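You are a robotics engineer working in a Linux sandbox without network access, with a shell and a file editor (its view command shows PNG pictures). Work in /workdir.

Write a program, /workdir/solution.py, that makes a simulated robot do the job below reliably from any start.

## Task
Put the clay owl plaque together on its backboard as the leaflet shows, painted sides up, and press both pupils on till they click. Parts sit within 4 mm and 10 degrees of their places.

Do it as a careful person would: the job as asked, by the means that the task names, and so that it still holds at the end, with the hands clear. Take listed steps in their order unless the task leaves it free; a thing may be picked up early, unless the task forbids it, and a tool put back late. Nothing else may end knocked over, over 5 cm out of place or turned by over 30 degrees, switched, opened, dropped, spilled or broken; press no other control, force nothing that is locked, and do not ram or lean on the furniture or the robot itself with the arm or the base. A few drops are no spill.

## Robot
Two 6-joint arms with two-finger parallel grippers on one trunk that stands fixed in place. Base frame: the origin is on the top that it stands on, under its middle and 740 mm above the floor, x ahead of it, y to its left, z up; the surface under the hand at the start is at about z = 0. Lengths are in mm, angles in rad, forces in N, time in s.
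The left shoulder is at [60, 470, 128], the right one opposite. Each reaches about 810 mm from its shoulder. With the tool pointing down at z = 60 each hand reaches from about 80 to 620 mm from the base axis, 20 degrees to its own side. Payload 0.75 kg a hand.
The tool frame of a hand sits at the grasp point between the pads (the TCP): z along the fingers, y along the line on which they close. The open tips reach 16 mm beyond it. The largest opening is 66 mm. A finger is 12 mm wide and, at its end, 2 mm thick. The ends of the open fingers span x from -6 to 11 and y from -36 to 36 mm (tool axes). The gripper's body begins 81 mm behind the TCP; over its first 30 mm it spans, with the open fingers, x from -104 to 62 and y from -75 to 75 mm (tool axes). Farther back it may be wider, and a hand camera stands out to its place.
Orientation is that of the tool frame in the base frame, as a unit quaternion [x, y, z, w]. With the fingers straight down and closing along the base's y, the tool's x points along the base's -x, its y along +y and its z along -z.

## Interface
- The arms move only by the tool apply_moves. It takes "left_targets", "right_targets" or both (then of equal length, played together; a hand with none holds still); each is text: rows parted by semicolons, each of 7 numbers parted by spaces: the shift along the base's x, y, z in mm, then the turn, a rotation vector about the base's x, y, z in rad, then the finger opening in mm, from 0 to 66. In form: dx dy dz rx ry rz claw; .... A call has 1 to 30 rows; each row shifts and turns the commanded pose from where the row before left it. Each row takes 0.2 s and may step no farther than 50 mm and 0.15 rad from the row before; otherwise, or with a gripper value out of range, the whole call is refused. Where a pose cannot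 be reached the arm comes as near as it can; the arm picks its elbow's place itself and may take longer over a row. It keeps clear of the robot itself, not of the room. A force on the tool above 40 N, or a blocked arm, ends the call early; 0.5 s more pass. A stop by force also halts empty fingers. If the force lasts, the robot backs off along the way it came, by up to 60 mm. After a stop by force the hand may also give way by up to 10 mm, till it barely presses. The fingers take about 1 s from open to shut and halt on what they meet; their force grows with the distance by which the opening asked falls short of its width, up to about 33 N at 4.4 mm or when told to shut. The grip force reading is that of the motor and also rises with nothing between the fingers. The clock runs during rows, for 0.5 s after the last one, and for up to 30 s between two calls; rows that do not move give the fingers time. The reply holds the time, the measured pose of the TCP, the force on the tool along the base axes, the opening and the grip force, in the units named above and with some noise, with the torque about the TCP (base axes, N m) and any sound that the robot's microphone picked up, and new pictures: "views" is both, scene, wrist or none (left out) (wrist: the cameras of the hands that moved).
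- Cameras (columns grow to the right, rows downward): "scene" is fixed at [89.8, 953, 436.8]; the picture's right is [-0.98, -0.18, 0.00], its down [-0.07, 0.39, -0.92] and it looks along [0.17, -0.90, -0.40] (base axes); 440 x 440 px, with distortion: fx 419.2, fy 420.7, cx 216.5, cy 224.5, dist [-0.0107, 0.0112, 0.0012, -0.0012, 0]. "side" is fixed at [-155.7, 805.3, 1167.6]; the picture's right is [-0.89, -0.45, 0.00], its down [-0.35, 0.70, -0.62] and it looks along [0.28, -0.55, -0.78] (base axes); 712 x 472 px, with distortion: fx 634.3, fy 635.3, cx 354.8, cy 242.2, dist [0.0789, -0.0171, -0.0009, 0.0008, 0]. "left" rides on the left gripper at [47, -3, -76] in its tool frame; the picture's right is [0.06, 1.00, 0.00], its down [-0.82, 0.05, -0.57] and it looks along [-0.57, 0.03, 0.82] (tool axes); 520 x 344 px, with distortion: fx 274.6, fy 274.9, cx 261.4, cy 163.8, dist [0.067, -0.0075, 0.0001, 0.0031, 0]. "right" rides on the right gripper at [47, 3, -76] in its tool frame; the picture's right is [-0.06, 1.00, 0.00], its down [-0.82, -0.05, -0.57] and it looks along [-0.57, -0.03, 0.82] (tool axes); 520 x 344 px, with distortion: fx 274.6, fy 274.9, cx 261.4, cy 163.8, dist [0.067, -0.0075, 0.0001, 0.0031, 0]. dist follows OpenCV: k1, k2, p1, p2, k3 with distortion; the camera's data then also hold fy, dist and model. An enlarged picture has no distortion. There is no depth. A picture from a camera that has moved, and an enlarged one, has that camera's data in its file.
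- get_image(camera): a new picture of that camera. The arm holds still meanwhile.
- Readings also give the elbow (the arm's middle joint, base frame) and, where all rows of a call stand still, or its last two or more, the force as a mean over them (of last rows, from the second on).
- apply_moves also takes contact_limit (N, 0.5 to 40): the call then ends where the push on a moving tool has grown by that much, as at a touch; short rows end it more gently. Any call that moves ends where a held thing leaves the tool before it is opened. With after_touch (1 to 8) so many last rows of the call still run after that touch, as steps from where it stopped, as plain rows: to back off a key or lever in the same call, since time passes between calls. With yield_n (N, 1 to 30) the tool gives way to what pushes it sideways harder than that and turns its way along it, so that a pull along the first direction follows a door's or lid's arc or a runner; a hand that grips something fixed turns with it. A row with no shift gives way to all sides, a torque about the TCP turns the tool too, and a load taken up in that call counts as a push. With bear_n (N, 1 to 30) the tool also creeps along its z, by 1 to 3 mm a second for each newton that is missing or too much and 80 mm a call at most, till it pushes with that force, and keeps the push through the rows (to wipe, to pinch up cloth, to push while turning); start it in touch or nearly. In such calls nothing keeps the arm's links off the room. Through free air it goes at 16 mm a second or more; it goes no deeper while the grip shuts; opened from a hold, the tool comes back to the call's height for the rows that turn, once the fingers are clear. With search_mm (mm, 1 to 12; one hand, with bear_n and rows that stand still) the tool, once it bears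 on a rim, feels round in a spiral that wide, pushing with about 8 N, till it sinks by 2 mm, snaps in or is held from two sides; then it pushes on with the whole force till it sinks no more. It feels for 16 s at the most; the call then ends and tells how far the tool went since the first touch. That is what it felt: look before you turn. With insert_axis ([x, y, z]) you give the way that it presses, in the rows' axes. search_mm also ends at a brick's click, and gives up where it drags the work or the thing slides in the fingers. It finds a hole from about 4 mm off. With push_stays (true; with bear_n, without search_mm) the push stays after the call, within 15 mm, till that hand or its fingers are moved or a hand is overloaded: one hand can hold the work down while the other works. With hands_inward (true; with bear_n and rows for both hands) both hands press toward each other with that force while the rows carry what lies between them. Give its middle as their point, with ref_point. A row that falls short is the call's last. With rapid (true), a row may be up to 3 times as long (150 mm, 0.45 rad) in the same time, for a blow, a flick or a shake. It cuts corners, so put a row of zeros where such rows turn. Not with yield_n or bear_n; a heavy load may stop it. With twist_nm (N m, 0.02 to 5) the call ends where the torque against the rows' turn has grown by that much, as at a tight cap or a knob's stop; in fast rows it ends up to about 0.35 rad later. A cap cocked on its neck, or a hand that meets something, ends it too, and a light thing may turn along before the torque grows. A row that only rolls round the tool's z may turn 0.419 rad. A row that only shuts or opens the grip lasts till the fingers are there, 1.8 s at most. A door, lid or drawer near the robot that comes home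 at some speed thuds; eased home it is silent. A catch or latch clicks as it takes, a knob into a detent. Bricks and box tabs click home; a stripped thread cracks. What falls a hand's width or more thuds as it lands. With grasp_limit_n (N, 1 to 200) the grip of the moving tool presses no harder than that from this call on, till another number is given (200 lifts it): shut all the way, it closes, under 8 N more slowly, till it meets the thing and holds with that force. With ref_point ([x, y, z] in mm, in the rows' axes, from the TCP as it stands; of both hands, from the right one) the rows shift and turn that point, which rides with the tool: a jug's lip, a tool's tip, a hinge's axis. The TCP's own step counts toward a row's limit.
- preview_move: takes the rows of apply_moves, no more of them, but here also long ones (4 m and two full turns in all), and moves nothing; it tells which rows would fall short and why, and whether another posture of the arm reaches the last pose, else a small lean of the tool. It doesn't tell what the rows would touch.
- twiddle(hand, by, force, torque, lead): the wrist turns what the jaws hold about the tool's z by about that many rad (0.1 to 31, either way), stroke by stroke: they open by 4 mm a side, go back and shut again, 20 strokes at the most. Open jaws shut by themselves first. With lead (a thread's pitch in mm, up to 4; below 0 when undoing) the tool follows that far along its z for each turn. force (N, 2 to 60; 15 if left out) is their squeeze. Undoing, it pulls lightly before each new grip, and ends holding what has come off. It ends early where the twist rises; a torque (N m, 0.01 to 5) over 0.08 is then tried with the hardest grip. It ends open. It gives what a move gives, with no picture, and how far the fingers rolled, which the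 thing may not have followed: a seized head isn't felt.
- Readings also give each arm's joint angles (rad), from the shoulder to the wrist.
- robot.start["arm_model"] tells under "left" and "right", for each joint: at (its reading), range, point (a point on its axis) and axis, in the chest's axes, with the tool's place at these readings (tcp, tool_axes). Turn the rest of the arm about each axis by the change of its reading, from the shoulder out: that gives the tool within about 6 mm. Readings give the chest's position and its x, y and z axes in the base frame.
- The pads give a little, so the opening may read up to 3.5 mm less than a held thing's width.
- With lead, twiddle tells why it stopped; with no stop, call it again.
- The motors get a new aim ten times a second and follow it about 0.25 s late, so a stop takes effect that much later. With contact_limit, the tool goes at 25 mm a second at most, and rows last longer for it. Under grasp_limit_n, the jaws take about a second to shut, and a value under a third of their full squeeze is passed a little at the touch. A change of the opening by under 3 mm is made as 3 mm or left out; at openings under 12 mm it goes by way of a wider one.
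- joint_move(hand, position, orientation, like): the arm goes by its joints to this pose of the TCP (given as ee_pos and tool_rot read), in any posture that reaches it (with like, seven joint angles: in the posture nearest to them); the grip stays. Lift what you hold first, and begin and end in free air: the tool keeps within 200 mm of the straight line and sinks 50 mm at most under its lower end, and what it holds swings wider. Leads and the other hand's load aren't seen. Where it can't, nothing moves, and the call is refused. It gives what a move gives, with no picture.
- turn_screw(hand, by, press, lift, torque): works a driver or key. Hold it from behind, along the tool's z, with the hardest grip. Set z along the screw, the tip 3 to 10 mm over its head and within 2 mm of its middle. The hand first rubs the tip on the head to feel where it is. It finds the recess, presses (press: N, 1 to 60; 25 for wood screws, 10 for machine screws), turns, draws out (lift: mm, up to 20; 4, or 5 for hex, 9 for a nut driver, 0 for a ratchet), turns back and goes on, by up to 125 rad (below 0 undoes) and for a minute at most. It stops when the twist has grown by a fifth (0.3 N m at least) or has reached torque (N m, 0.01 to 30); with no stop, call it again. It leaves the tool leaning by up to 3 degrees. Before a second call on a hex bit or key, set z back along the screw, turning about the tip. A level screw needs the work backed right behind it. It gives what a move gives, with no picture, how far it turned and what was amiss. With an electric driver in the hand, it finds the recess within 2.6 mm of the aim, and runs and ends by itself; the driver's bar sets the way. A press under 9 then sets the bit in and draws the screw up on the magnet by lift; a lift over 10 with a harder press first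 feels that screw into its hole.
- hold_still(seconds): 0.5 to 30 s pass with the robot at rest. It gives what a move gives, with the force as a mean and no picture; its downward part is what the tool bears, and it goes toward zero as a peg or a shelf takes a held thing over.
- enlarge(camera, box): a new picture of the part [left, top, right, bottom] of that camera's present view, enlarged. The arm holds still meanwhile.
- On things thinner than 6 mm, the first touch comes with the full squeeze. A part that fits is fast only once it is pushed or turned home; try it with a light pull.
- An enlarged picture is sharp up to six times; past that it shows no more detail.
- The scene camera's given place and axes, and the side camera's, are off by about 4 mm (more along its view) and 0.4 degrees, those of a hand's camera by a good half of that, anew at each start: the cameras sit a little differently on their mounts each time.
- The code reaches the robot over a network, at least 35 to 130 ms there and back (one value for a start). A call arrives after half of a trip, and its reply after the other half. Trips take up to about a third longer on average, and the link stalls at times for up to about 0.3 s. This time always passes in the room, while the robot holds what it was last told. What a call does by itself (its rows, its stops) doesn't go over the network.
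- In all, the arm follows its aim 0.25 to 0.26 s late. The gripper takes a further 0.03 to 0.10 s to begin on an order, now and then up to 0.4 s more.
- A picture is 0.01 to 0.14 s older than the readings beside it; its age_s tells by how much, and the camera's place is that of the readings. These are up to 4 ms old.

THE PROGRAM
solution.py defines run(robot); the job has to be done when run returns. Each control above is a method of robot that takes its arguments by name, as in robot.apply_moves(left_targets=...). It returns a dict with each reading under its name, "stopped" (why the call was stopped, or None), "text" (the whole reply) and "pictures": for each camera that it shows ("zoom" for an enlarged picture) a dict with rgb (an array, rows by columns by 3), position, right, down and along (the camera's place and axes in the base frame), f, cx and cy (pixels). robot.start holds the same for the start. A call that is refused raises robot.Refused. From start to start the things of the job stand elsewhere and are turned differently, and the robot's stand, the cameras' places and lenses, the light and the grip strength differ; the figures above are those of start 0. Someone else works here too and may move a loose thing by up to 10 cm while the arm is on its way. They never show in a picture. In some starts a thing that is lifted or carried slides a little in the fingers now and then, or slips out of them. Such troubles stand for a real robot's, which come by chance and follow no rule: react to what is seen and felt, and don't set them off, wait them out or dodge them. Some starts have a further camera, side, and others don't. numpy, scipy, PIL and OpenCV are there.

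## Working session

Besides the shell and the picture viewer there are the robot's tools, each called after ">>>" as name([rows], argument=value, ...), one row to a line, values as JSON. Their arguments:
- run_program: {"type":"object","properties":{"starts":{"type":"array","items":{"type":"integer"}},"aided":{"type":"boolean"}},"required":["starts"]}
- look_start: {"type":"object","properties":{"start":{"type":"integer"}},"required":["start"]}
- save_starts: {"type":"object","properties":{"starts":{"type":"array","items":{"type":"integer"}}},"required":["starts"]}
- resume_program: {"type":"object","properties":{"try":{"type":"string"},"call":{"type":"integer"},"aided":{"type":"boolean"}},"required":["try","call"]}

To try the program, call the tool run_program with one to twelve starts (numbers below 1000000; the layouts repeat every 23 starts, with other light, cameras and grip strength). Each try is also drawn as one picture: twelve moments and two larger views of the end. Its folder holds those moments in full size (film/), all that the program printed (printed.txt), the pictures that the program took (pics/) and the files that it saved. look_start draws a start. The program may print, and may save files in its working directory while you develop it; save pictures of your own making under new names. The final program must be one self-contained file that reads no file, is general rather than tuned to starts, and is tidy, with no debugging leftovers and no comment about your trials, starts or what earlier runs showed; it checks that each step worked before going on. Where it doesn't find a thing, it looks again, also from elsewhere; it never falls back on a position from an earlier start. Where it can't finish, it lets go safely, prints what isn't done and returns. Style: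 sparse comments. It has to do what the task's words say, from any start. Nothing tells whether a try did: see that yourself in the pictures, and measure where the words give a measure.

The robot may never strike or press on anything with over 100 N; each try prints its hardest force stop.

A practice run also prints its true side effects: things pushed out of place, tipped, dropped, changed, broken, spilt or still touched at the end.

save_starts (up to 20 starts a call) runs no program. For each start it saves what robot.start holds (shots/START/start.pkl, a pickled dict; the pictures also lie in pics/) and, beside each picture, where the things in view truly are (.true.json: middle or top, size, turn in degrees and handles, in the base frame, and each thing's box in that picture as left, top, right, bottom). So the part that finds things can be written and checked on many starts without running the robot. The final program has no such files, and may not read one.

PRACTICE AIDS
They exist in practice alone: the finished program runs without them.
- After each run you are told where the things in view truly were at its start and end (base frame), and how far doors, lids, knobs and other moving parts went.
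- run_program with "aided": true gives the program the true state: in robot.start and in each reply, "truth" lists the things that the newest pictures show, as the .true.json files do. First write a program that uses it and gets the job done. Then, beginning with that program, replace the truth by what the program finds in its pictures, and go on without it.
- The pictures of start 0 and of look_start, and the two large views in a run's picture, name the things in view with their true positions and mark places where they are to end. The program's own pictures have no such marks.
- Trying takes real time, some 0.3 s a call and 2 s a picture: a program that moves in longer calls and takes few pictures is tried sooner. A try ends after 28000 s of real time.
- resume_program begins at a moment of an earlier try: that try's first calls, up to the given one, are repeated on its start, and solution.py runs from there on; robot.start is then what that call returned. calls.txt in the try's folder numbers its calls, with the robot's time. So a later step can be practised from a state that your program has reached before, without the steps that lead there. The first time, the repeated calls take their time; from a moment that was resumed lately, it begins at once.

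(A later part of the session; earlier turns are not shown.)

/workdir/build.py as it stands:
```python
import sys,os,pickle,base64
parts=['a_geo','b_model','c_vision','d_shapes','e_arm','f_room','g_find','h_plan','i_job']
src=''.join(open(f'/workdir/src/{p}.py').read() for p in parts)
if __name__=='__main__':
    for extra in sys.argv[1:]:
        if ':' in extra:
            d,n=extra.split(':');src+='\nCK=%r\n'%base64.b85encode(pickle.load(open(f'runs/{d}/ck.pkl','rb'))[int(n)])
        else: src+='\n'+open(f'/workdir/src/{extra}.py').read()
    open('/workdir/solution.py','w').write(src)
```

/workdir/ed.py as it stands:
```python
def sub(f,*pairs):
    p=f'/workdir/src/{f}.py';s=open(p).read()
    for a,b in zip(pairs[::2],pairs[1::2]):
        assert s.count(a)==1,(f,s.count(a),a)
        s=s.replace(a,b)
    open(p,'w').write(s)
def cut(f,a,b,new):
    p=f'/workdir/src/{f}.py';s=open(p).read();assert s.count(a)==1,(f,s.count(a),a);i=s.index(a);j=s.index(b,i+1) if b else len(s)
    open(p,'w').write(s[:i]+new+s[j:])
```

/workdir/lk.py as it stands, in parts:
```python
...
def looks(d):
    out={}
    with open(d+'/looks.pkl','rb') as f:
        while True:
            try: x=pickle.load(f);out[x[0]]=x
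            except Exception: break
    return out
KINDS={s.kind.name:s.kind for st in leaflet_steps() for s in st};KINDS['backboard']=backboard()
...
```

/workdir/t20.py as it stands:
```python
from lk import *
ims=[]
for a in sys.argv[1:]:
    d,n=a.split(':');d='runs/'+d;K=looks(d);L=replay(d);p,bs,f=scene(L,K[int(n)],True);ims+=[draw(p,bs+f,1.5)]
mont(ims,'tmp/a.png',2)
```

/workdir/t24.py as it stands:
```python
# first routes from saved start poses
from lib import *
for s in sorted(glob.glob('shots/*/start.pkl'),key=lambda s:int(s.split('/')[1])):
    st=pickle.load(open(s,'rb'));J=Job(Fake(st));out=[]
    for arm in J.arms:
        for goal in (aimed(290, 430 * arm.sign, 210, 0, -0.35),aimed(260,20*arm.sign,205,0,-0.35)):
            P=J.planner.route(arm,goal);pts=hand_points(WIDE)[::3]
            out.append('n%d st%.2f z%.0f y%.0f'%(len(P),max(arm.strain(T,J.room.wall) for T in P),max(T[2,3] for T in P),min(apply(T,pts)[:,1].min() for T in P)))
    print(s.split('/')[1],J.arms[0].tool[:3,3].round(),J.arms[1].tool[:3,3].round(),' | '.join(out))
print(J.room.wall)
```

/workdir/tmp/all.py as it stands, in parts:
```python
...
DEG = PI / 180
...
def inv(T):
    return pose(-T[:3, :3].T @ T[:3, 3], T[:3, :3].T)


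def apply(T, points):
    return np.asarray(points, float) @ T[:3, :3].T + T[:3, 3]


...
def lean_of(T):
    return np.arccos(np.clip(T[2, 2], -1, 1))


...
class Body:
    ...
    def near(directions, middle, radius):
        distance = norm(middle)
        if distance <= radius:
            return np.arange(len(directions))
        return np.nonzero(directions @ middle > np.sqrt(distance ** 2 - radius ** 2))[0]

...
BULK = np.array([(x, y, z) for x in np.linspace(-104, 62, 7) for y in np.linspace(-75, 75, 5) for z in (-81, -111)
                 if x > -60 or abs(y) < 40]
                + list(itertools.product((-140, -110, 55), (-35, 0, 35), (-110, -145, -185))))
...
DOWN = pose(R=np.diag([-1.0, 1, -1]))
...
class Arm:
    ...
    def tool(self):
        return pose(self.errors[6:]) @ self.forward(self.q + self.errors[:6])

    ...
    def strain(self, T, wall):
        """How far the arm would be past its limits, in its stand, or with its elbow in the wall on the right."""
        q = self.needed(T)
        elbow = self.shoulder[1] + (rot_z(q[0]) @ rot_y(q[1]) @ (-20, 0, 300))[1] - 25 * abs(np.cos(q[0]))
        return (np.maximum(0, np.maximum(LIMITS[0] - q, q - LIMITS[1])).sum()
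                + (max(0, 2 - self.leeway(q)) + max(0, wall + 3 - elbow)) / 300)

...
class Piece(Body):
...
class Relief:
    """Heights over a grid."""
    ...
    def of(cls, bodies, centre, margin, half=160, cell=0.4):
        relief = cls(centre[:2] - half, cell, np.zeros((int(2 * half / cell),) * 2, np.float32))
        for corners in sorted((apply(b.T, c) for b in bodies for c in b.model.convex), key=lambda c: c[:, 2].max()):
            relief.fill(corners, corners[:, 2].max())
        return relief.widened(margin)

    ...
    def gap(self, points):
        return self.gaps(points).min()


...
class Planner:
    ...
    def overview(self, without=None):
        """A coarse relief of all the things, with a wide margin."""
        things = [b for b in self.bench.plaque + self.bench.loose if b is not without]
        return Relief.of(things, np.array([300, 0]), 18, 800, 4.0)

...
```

```bash
cd /workdir && sed -n '/^68[0-9] /,/^70[5-9] /p' runs/040_start67/say.txt | cut -c1-170 | head -30; grep -E "^5(0[0-9]|1[0-9]) " runs/040_start59/say.txt | cut -c1-170; python3 t20.py 040_start67:691 040_start67:695 040_start59:510 037_start18:649
```

```text
683   approach 7 1.4 -0.7
687   gripped 15.7 of 17 miss [-0.6  0.7  0.6]
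689   look r []
689   hold [-0.6 -0.2  0.6  0.7  1.2 -0.2] 29 1.0
691   look r [('head', 108, 0.65), ('pupil', 38, 0.66)]
691   hold [ 1.  -0.1 -1.1  2.2 43.5 -0.3] 29 0.9
691   SETBACK held like this, it can't be set on 
695   look r [('backboard', 69, 0.7), ('branch', 25, 0.68), ('foot', 17, 0.65), ('short lef', 28, 0.75), ('short rig', 93, 0.73), ('beak', 44, 0.8), ('eye ring', 121, 0.6
695   hold [ -0.8   0.1   0.5  -1.2 -44.    0.4] 38 1.0
697   look r [('long righ', 17, 0.71), ('pupil', 35, 0.74)]
697   hold [-0.1  0.   0.4 -0.1  0.1  0. ] 35 0.74
699   look r [('long righ', 23, 0.74), ('medium ri', 31, 0.77), ('eye ring', 100, 0.76), ('pupil', 37, 0.73)]
699   hold [-0.1 -0.   0.1 -0.4 -0.5  0. ] 37 0.73
704   approach 5 0.9 -2.0
708   sunk True drop 0.0 [-0.1  1.1  0.9  0.3  0.2 -0.1] 13.98
502   approach 3 0.2 0.7
506   gripped 14.9 of 16 miss [ 0.3 -0.4  0.4]
508   look r []
508   hold [-0.2 -0.  -0.3  0.1  0.5 -0.7] 78 1.0
510   look r [('foot', 36, 0.61), ('beak', 78, 0.38)]
510   hold [  0.1   0.6  -0.1  -2.1  -1.2 -14.1] 59 1.0
515   approach 5 2.8 1.4
519 beak 0.4 left tilt -10 open 36.0 
```

View /workdir/tmp/a.png

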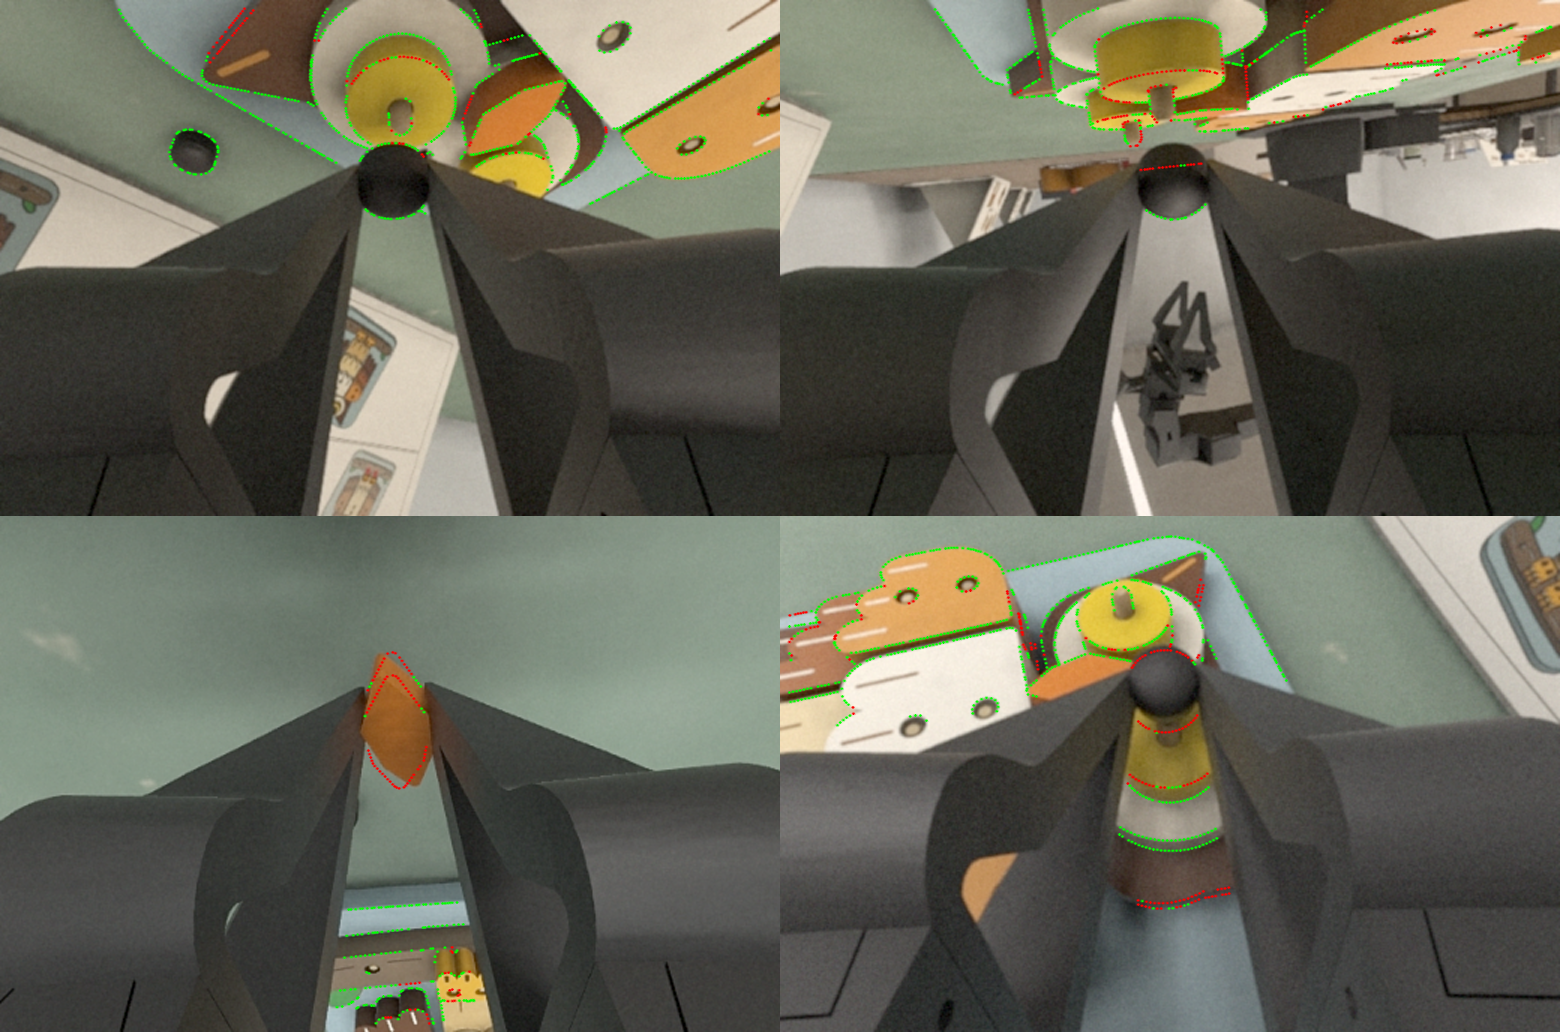

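```bash
cd /workdir && cat src/b_model.py | sed -n 1,60p; grep -n "BULK\|def hand_points\|def finger_points\|def blade" -A4 src/d_shapes.py | head -70; sed -n 1,120p src/g_find.py
```

```text
# ---------------------------------------------------------------- models

class Model:
    """A rigid thing made of convex parts: (corners, colour, brightness of the side faces)."""

    def __init__(self, parts, step=1.0, cut=-np.inf):
        self.parts, samples, first = [], [], 0
        for corners, colour, shade in parts:
            hull = ConvexHull(corners)
            middle = (corners.min(0) + corners.max(0)) / 2
            planes = np.unique(hull.equations.round(6), axis=0)
            self.parts.append((planes, middle, norm(corners - middle, axis=1).max(), np.array(colour, float), shade))
            normals = hull.equations[:, :3]
            for f, k in zip(*np.nonzero(hull.neighbors > np.arange(len(normals))[:, None])):
                g = hull.neighbors[f, k]
                a, b = np.delete(hull.simplices[f], k)
                if normals[f] @ normals[g] < 0.99999 and corners[[a, b], 2].max() > cut:
                    n = max(1, round(norm(corners[a] - corners[b]) / step))
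                    samples += [(first + a, first + b, (i + 0.5) / n, *normals[f], *normals[g]) for i in range(n)]
            first += len(corners)
        samples = np.array(samples)
        self.corners = np.vstack([p[0] for p in parts])
        a, b = self.corners[samples[:, :2].astype(int).T]
        self.points, self.tangents = a + samples[:, 2:3] * (b - a), unit(b - a)
        self.faces = samples[:, 3:6], samples[:, 6:9]
        self.sharp = np.sum(self.faces[0] * self.faces[1], 1) < 0.5
        self.middle = (self.corners.min(0) + self.corners.max(0)) / 2
        self.radius = norm(self.corners - self.middle, axis=1).max()
        self.convex = [p[0] for p in parts]


def rim(x, y, r, z, n=None):
    n = n or (1 if r == 0 else 8 if r < 1.2 else 16 if r < 4.3 else 32)
    a = np.arange(n) * 2 * PI / n
    return np.c_[x + r * np.cos(a), y + r * np.sin(a), np.full(n, float(z))]


def slab(circles, colour, top=10.0, bottom=0.0, shade=0.5, n=None):
    """The upright prism round some circles (x, y, radius)."""
    return np.vstack([rim(*c, z, n) for c in circles for z in (bottom, top)]), colour, shade


def both_sides(circles):
    return [(s * x, y, r) for x, y, r in circles for s in ((1, -1) if x else (1,))]


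def mirrored(parts):
    return [(corners * (-1, 1, 1), colour, shade) for corners, colour, shade in parts]

168:def blade(z, margin=0.0):
169-    """The corners of a cut through the finger on the +y side, at no opening."""
170-    k = (16 - z) / 25.06
171-    corners = np.array([(-0.69, -0.15), (9.38, -0.15), (9.38, 1.15), (-0.69, 1.15)])
172-    corners += k * np.array([(-8.56, 2.27), (5.32, 2.95), (4.94, 11.32), (-8.56, 11.32)])
--
189:BULK = np.array([(x, y, z) for x in np.linspace(-104, 62, 7) for y in np.linspace(-75, 75, 5) for z in (-81, -111)
190-                 if x > -60 or abs(y) < 40]
191-                + list(itertools.product((-140, -110, 55), (-35, 0, 35), (-110, -145, -185))))
192-
193-
--
195:def finger_points(opening):
196-    cuts = [blade(z) for z in (*range(16, 3, -1), *range(2, -30, -3), -36, -45)]
197-    side = np.array([a + t * (b - a) for c in cuts for a, b in (c[:2], c[2:]) for t in np.linspace(0, 1, 7)])
198-    side[:, 1] += opening / 2
199-    return np.vstack([side, side * (1, -1, 1)])
--
202:def hand_points(opening):
203-    """Points on the fingers and on the gripper's bulk, in the tool's frame."""
204:    return np.vstack([finger_points(opening), BULK])


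# ---------------------------------------------------------------- finding things

SURE = 1.25


def table_tone(picture):
    """The commonest tone among the greenest parts of a picture."""
    tones = picture.tones[::4, ::4].reshape(-1, 3)
    tones = tones[tones[:, 0] > np.percentile(tones[:, 0], 90) - 0.45]
    green = -np.maximum(tones[:, 1], tones[:, 2] - 0.05)
    guess = np.median(tones[green >= np.percentile(green, 85)], 0)
    for _ in range(3):
        guess = np.median(tones[norm((tones - guess) * (0.3, 1, 1), axis=1) < 0.06], 0)
    return guess


def mismatch(tones, colour):
    """How unlike a colour these tones, taken relative to the table's, are."""
    expected = tone(colour) - tone(TABLE)
    width = 0.075 + 0.14 * norm(expected[..., 1:], axis=-1, keepdims=True)
    return norm((tones - expected) / np.where((True, False, False), 0.22, width), axis=-1)


def likeness(tones, colour):
    return np.clip(1.6 - 0.55 * mismatch(tones, colour), 0, 1)


def grown(mask, cells):
    return cv2.dilate(mask.astype(np.uint8), cv2.getStructuringElement(cv2.MORPH_ELLIPSE, (2 * cells + 1,) * 2)) > 0


def upended(picture, piece, others):
    """Whether the marks that a picture shows, or lacks, tell that a piece is the other way up than its pose says."""
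    L, ridges = piece.local(picture), []
    camera = inv(L)[:3, 3]
    level = piece.kind.top * (camera[2] > 0)
    across, along = np.meshgrid(np.linspace(-1.4, 1.4, 15), (-0.4, 0, 0.4))
    for x, y, z, dx, dy in piece.kind.marks:
        X = apply(L, np.dstack([x + across * dx - along * dy, y + across * dy + along * dx, level + 0 * along]))
        uv = picture.pixels(X)
        if picture.holds(uv, 2).all() and norm(uv[1, 12] - uv[1, 7]) > 2.3 and abs(camera[2]) > 0.45 * norm(X[1, 7]):
            if not cast([piece] + others, picture, unit(X[1, 2:13:5]))[1].any():
                line = lookup(picture.tones, uv)[..., 0].mean(0)
                a, b = line[5:10] - line[:5], line[5:10] - line[10:]
                ridges.append(np.max(np.minimum(abs(a), abs(b)) * (a * b > 0)))
    return bool(ridges) and (max(ridges) < 0.025 if z == level else min(ridges) > 0.04)


@functools.cache
def stencils(kind):
    """For each yaw, weights over the kind's outline and over a border round it."""
    table = []
    for yaw in np.linspace(0, 2 * PI, 1 if kind.round else int(np.clip(kind.span * 1.3, 36, 90)), endpoint=False):
        inner = kind.stencil(yaw, CELL).T.copy()
        border = cv2.dilate(inner, cv2.getStructuringElement(cv2.MORPH_ELLIPSE, (9, 9))) - inner
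        table.append((yaw, inner / inner.sum(), border / border.sum()))
    return table


class Chart:
    """A picture laid out on the level of the tops of things that lie on floor; tones are relative to the table's."""

    def __init__(self, picture, table, hand, known, floor=0.0):
        z = floor + 10
        X = apply(inv(picture.T), np.dstack([GRID, np.full(GRID.shape[:2], z)]))
        uv = self.uv = picture.pixels(X).astype(np.float32)

        def under(bodies, margin):
            mask = grown(picture.cover(bodies), margin).astype(np.uint8)
            return cv2.remap(mask, uv, None, cv2.INTER_NEAREST) > 0

        self.floor, self.camera, self.tones = floor, picture.T[:3, 3], lookup(picture.tones, uv) - table
        self.seen = picture.holds(uv, 3) & (X[..., 2] > 30) & ~under(hand, 4)
        self.seen &= norm(X, axis=-1) < 2.4 * (picture.T[2, 3] - z)
        hue = norm(self.tones[..., 1:], axis=-1)
        self.table = self.seen & (hue < 0.075) & (abs(self.tones[..., 0] + 0.1) < 0.27)
        self.odd = self.seen & ~self.table & ~under(known, 2)

    def likeness(self, kind):
        like = np.zeros(self.odd.shape, np.float32)
        like[self.odd] = likeness(self.tones[self.odd], kind.colour)
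        return like

    def guesses(self, kind, whole=True):
        """Scores and poses at which patches of the kind's colour fit its outline."""
        like, found, half = self.likeness(kind), [], len(stencils(kind)[0][1]) // 2
        mask = cv2.morphologyEx((like > 0.5).astype(np.uint8), cv2.MORPH_OPEN, np.ones((2, 2), np.uint8))
        for y, x, h, w, cells in cv2.connectedComponentsWithStats(mask)[2][1:]:
            if not (0.55 if whole else 0.08) < cells * CELL ** 2 / kind.area < 5:
                continue
            inset, slack = np.minimum(half, (w // 2, h // 2)), half // 5 + 2 if whole else half * 2 // 3
            a, b = (x, y) + inset - half - slack, (x + w, y + h) - inset + half + slack + 1
            ids = np.ix_(*[np.clip(np.arange(a[i], b[i]), 0, like.shape[i] - 1) for i in (0, 1)])
            table, best = self.table[ids].astype(np.float32), []
            for yaw, inner, border in stencils(kind):
                score = (cv2.matchTemplate(like[ids] - table, inner, cv2.TM_CCORR)
                         + cv2.matchTemplate(table / 2 - like[ids], border, cv2.TM_CCORR))
                i, j = np.unravel_index(score.argmax(), score.shape)
                seen = self.seen[ids][i:i + len(inner), j:j + len(inner)]
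                spot = GRID[0, 0] + (a + (i, j) + half) * CELL
                spot += (self.camera[:2] - spot) * (kind.top - 10) / (self.camera[2] - self.floor - 10)
                T = flat(*spot, yaw, self.floor) @ flat(*-kind.centre)
                best.append((score.max() / 1.5, T, not whole or np.sum(border * seen) > 0.88))
            scores = np.array([score for score, _, _ in best])
            peaks = np.nonzero((scores >= np.roll(scores, 1)) & (scores >= np.roll(scores, -1)))[0]
            found += [best[i][:2] for i in peaks[np.argsort(-scores[peaks])][:4]
                      if scores[i] > scores.max() - 0.1 and best[i][2]]
        return found

    def pieces(self, picture, kinds, others, own=ON_TABLE):
        """The pieces whose edges bear out a guess."""
        eye, rivals, found = Body(None, picture.T @ inv(picture.lens)), [], []
        guesses = [(score, Piece(kind, T, own)) for kind in kinds for score, T in self.guesses(kind) if score > 0.4]
        for score, piece in guesses:
            near = [s for s, p in guesses if norm(p.place - piece.place) < 0.5 * piece.kind.span]
            if score > max(near) - 0.25:
                hiding = [Body(b.model, b.T, carried=b.carried, measured=False) for b in others
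                          if b.carried or norm(b.T[:2, 3] - piece.place) < b.model.radius + piece.kind.span + 40]
```

```bash
cd /workdir && cat runs/03[2-7]*/say.txt runs/040*/say.txt | grep -oE "tilt -?[0-9]+" | sort | uniq -c; grep -n "class Relief" -A45 src/*.py | cut -d- -f3- | head -60; cat lk.py; cat src/dev.py
```

```text
     86 tilt -10
     61 tilt -20
     36 tilt -30
    300 tilt 0
     51 tilt 10
     30 tilt 20
     15 tilt 30
src/g_find.py:191:class Relief:
    """Heights over a grid."""

    def __init__(self, origin, cell, heights):
        self.origin, self.cell, self.heights = origin, cell, heights

    @classmethod
    def of(cls, bodies, centre, margin, half=160, cell=0.4):
        relief = cls(centre[:2] - half, cell, np.zeros((int(2 * half / cell),) * 2, np.float32))
        for corners in sorted((apply(b.T, c) for b in bodies for c in b.model.convex), key=lambda c: c[:, 2].max()):
            relief.fill(corners, corners[:, 2].max())
        return relief.widened(margin)

    def fill(self, corners, height):
        hull = cv2.convexHull(((corners[:, 1::-1] - self.origin[::-1]) / self.cell).round().astype(np.int32))
        cv2.fillConvexPoly(self.heights, hull, float(height))

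    def widened(self, margin):
        disc = cv2.getStructuringElement(cv2.MORPH_ELLIPSE, (2 * round(margin / self.cell) + 1,) * 2)
        return Relief(self.origin, self.cell, cv2.dilate(self.heights, disc))

    def gaps(self, points):
        """How far the points are above it."""
        i, j = np.clip(((points[:, :2] - self.origin) / self.cell + 0.5).astype(int), 0,
                       np.array(self.heights.shape) - 1).T
        return points[:, 2] - self.heights[i, j]

    def gap(self, points):
        return self.gaps(points).min()


class Room:
    """What has been seen of the table, and what rises from it: the robot's stand, the leaflet, the wall."""

    STEP = 4
    SPOTS = GRID[::STEP, ::STEP]

    def __init__(self):
        self.bare, self.taken, self.hint = np.zeros((3,) + self.SPOTS.shape[:2], bool)
        self.looked = np.zeros(self.SPOTS.shape[:2])
        self.shape()

    def note(self, chart, kinds):
        def coarse(mask):
            return cv2.blur(mask.astype(np.float32), (self.STEP, self.STEP))[::self.STEP, ::self.STEP] > 0.7

# lk.py RUN name scale calls... : crops round a piece in logged looks, current models
from lib import *
def looks(d):
    out={}
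    with open(d+'/looks.pkl','rb') as f:
        while True:
            try: x=pickle.load(f);out[x[0]]=x
            except Exception: break
    return out
KINDS={s.kind.name:s.kind for st in leaflet_steps() for s in st};KINDS['backboard']=backboard()
def scene(L,look,after=True):
    n,side,lens,T,before,state,a,tt=look[:8]
    r=L[n][3];d=dict(r['pictures'][side]);d['rgb']=imread(d['file']);p=Picture(d);p.lens,p.T=lens,T
    bodies=[];held=False
    for name,P,own,w,e,s in (state if after else before[0]):
        b=Piece(KINDS[name],P,own);b.carried=w=='held';b.where=w;b.edges,b.support=e,s;held|=b.carried;bodies.append(b)
    half=(r[side+'_grip_width']+1.5*held)/2
    return p,bodies,[Body(m,pose((0,s*half,0)),carried=True,measured=False) for m,s in zip(FINGERS,(1,-1))]
def crop(p,bodies,b,sc,W=420,H=330,plain=False):
    uv=p.pixels(apply(b.local(p),b.model.middle))
    im=draw(p,[] if plain else bodies,sc);im=np.pad(im,((H,H),(W,W),(0,0)));x,y=(np.clip(uv,0,p.size)*sc).astype(int)+(W//2,H//2)
    return im[y:y+H,x:x+W].copy()
if __name__=='__main__':
    d=sys.argv[1];L=replay(d);K=looks(d);ims=[];sc=float(sys.argv[3])
    for n in sys.argv[4:]:
        p,bs,f=scene(L,K[int(n)]);c=[b for b in bs if b.kind.name.startswith(sys.argv[2])]
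        b=min(c,key=lambda b:norm(b.local(p)[:3,3]))
        ims+=[crop(p,bs+f,b,sc,plain=True),crop(p,bs+f,b,sc)]
    mont(ims,'tmp/a.png',4)
import pickle, time as _time, traceback, io, base64, zlib
np.set_printoptions(suppress=True,linewidth=200)
_out=[];_R=[]
def say(*w):
    if not _out: _out.append(open('say.txt','w'))
    print(_R[0].n if _R else '',*w,file=_out[0],flush=True)
class Logged:
    """development wrapper: records every call"""
    def __init__(s, robot):
        s._r=robot; s.start=robot.start; s.Refused=robot.Refused; s.n=0; _R.append(s)
        s.f=open('log.pkl','wb'); s._dump('start',{},robot.start)
    def _dump(s,name,kw,r):
        d={k:v for k,v in r.items() if k!='pictures'}
        d['pictures']={c:{k:v for k,v in p.items() if k!='rgb'} for c,p in (r.get('pictures') or {}).items()}
        pickle.dump((s.n,name,kw,d,_time.time()),s.f); s.f.flush()
    def __getattr__(s,name):
        fn=getattr(s._r,name)
        def call(**kw):
            s.n+=1
            r=fn(**kw); s._dump(name,kw,r); return r
        return call
_update=Bench.update;_looks=[]
def _upd(s,arm,picture,*a,**k):
    if not _looks: _looks.append(open('looks.pkl','wb'))
    def state(): return [(b.kind.name,b.T,b.own,w,int(b.edges),float(b.support)) for w,l in(('board',[s.board]),('mounted',s.mounted),('loose',s.loose),('held',[arm.held])) for b in l if b]
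    before=state(),s.doubt.copy(),[x.errors for x in s.arms];r=_update(s,arm,picture,*a,**k)
    pickle.dump((arm.robot.n,arm.side,arm.lens,picture.T,before,state(),a,getattr(arm,'table_tone',None)),_looks[0]);_looks[0].flush();return r
Bench.update=_upd
def _freeze(job):
    kinds={s.kind.name:s.kind for s in job.seats};kinds['backboard']=job.backboard
    ids={id(k):('kind',n) for n,k in kinds.items()}|{id(k.model):('model',n) for n,k in kinds.items()}
    ids|={id(job.arms[0].robot):('robot',0),id(job.outlooks):('list',0)}|{id(a.reply):('list',0) for a in job.arms}
    class P(pickle.Pickler):
        def persistent_id(s,o):
            if isinstance(o,type) and globals().get(o.__name__) is o: return ('class',o.__name__)
            return ids.get(id(o))
        def reducer_override(s,o):
            if globals().get(type(o).__name__) is type(o): return object.__new__,(type(o),),vars(o)
            return NotImplemented
    f=io.BytesIO();P(f).dump(job);return zlib.compress(f.getvalue())
def _thaw(data,robot):
    kinds={s.kind.name:s.kind for st in leaflet_steps() for s in st};kinds['backboard']=backboard()
    class U(pickle.Unpickler):
        def persistent_load(s,p): return {'class':globals().get,'kind':kinds.get,'model':lambda n:kinds[n].model,'robot':lambda n:robot,'list':lambda n:[]}[p[0]](p[1])
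    return U(io.BytesIO(zlib.decompress(data))).load()
_fill=Job.fill;_ck={}
def _f(s,seat):
    _ck[_R[0].n]=_freeze(s);pickle.dump(_ck,open('ck.pkl','wb'));say('== seat',s.seats.index(seat),seat.kind.name,'t',s.active.reply and s.active.reply['time'])
    return _fill(s,seat)
Job.fill=_f
CK=None
def resumed(job):
    for seat in job.seats:
        if not job.done(seat): job.fill(seat)
    job.park(job.arms)
_run=run
def run(robot):
    robot=Logged(robot)
    try:
        if CK:
            job=_thaw(base64.b85decode(CK),robot)
            for a in job.arms:
                p=Picture(CAM|{'rgb':np.zeros((344,520,3))});p.lens=a.lens;o,a.opening=a.opening,66;job.map_outlooks(a,p);a.opening=o
            resumed(job)
        else: _run(robot)
    except Exception as e: say(traceback.format_exc());print('CRASH',repr(e))
CAM=dict(f=274.6,fy=274.9,cx=261.4,cy=163.8,dist=[0.067,-0.0075,0.0001,0.0031,0],position=[0,0,0],right=[1,0,0],down=[0,1,0],along=[0,0,1])
```

```bash
cd /workdir && cat > t25.py <<'E'
# least gap between the gripper's bulk and the things, over logged looks with a piece held
from lk import *
from kin import loadlog
rows=[]
for d in sorted(glob.glob('runs/03[2-7]*')+glob.glob('runs/040*')):
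    try: K=looks(d)
    except Exception: continue
    for n,k in K.items():
        _,side,lens,T,before,state=k[:6];tool=T@inv(lens)
        if tool[2,3]>90 and lean_of(tool@DOWN)<0.7 or lean_of(tool@DOWN)<0.3: continue
        bs=[Piece(KINDS[s[0]],s[1]) for s in state if s[3]!='held'];h=[s[0] for s in state if s[3]=='held']
        R=Relief.of(bs,np.array([300,0]),18,800,4.0)
        rows.append((round(float(R.gap(apply(tool,BULK))),1),d[5:],n,h,round(lean_of(tool@DOWN)/DEG),round(tool[2,3])))
rows.sort();print(len(rows))
for r in rows[:25]: print(r)
print(sorted(rows,key=lambda r:-r[4])[:12])
E
python3 t25.py
```

```text
902
(-13.1, '037_start18', 649, ['pupil'], 62, 60)
(4.9, '033_start49', 386, ['face'], 30, 32)
(7.7, '040_start66', 388, ['foot'], 32, 41)
(8.2, '033_start50', 416, ['foot'], 32, 40)
(10.4, '033_start50', 402, ['foot'], 32, 43)
(12.2, '033_start69', 67, ['long left wing'], 37, 30)
(14.9, '033_start49', 377, [], 30, 40)
(15.8, '033_start49', 532, ['beak'], 29, 21)
(16.4, '033_start53', 84, ['long right wing'], 29, 19)
(16.4, '040_start67', 745, ['pupil'], 29, 34)
(21.0, '037_start41', 410, ['face'], 20, 33)
(21.6, '032_start33', 264, ['head'], 45, 45)
(21.6, '040_start67', 736, [], 30, 40)
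(21.9, '040_start62', 129, ['long left wing'], 29, 35)
(23.0, '033_start53', 100, ['long right wing'], 30, 30)
(25.3, '037_start18', 404, ['face'], 20, 37)
(26.3, '037_start18', 623, ['pupil'], 19, 28)
(26.6, '037_start41', 641, ['pupil'], 20, 30)
(28.3, '033_start50', 405, ['foot'], 32, 60)
(30.3, '033_start53', 76, [], 29, 35)
(31.0, '033_start49', 524, [], 29, 38)
(31.3, '040_start62', 199, ['long breast piece'], 30, 38)
(31.5, '040_start62', 183, ['long breast piece'], 31, 29)
(31.7, '033_start54', 638, ['pupil'], 19, 34)
(31.7, '040_start68', 551, ['beak'], 31, 50)
[(53.6, '040_start67', 695, ['pupil'], 64, 77), (-13.1, '037_start18', 649, ['pupil'], 62, 60), (35.4, '032_start33', 254, [], 46, 61), (69.4, '032_start33', 252, [], 46, 97), (21.6, '032_start33', 264, ['head'], 45, 45), (91.9, '032_start34', 1069, [], 42, 83), (102.6, '032_start33', 776, [], 41, 97), (57.7, '033_start69', 71, [], 39, 79), (64.2, '032_start34', 283, ['head'], 38, 64), (65.2, '040_start67', 631, ['pupil'], 38, 65), (91.9, '032_start34', 274, [], 38, 86), (100.3, '032_start48', 705, [], 38, 90)]
```

```bash
cd /workdir && PYTHONPATH=. python3 - <<'E' && 
from ed import sub
sub('h_plan','''        self.bench, self.room, self.failed = bench, room, []
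''','''        self.bench, self.room, self.failed = bench, room, []
        self.skyline = self.overview()
''','''            if self.room.near.gap(points) < -1:
''','''            if self.room.near.gap(points) < -1 or self.skyline.gap(apply(T, BULK)) < 0:
''')
sub('i_job','''            if arm.strain(tool, self.room.wall) > 0.03:
''','''            if arm.strain(tool, self.room.wall) > 0.03 or self.planner.skyline.gap(apply(tool, BULK)) < -4:
''','''        holder = next((arm for arm in self.arms if arm.held), None)
''','''        holder = next((arm for arm in self.arms if arm.held), None)
        self.planner.skyline = self.planner.overview()
''')
E
python3 final.py && python3 t24.py | tail -2 && python3 build.py dev && cat st.py hd.py
```

```text
2033 lines; long: []
unused defs []
unused attrs set()
unused globals set()
undefined set()
1019 [396. 470. 205.] [ 309. -283.  344.] n6 st0.00 z210 y355 | n17 st0.00 z205 y-55 | n9 st0.00 z337 y-505 | n12 st0.00 z339 y-349
-533.0
# summary of runs: only what is out of the ordinary
import sys,re,numpy as np
for d in sys.argv[1:]:
    print('##',d);seat='';tries=0;out=[];prev=None
    def put(l):
        global prev
        k=re.sub(r'^\d+','',l)
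        if k!=prev: print('  ',l[:130])
        prev=k
    for l in open(d+'/say.txt'):
        l=' '.join(l.split());n=l.split()[0] if l else ''
        if '== seat' in l: seat=' '.join(l.split()[4:-2]);tries=0;continue
        m=re.match(r'(\d+) (hold|seated|sunk \w+ drop \S+) \[(.*)\] (\S+) ?([\d.]*)',l)
        if m:
            v=np.array(m[3].split(),float);nv=np.linalg.norm
            if m[2]=='hold' and (nv(v[:3])>2 or nv(v[3:])>6 or float(m[5])<0.75): put(f'{l} {seat}')
            if m[2]=='seated' and (nv(v[:2])>1.7 or abs(v[2])>(3 if seat=='pupil' else 1.6) or nv(v[3:5])>3 or float(m[5])<0.65): put(f'{l} {seat}')
            if m[2][:4]=='sunk':
                tries+=1
                if 'False' in l and v[2]-float(m[2].split()[-1])>3: put(f'{l} {seat}')
        elif re.search('SETBACK|dropped|drag|stray|Traceback|Error|hunt|pulse|adopt|tumble',l): put(f'{l[:90]} | {seat}')
import sys;sys.path.insert(0,'src')
from kin import *
for d in sys.argv[1:]:
    print(d,[(n,r['heard']) for n,name,kw,r,t in loadlog(d) if r.get('heard')])
```

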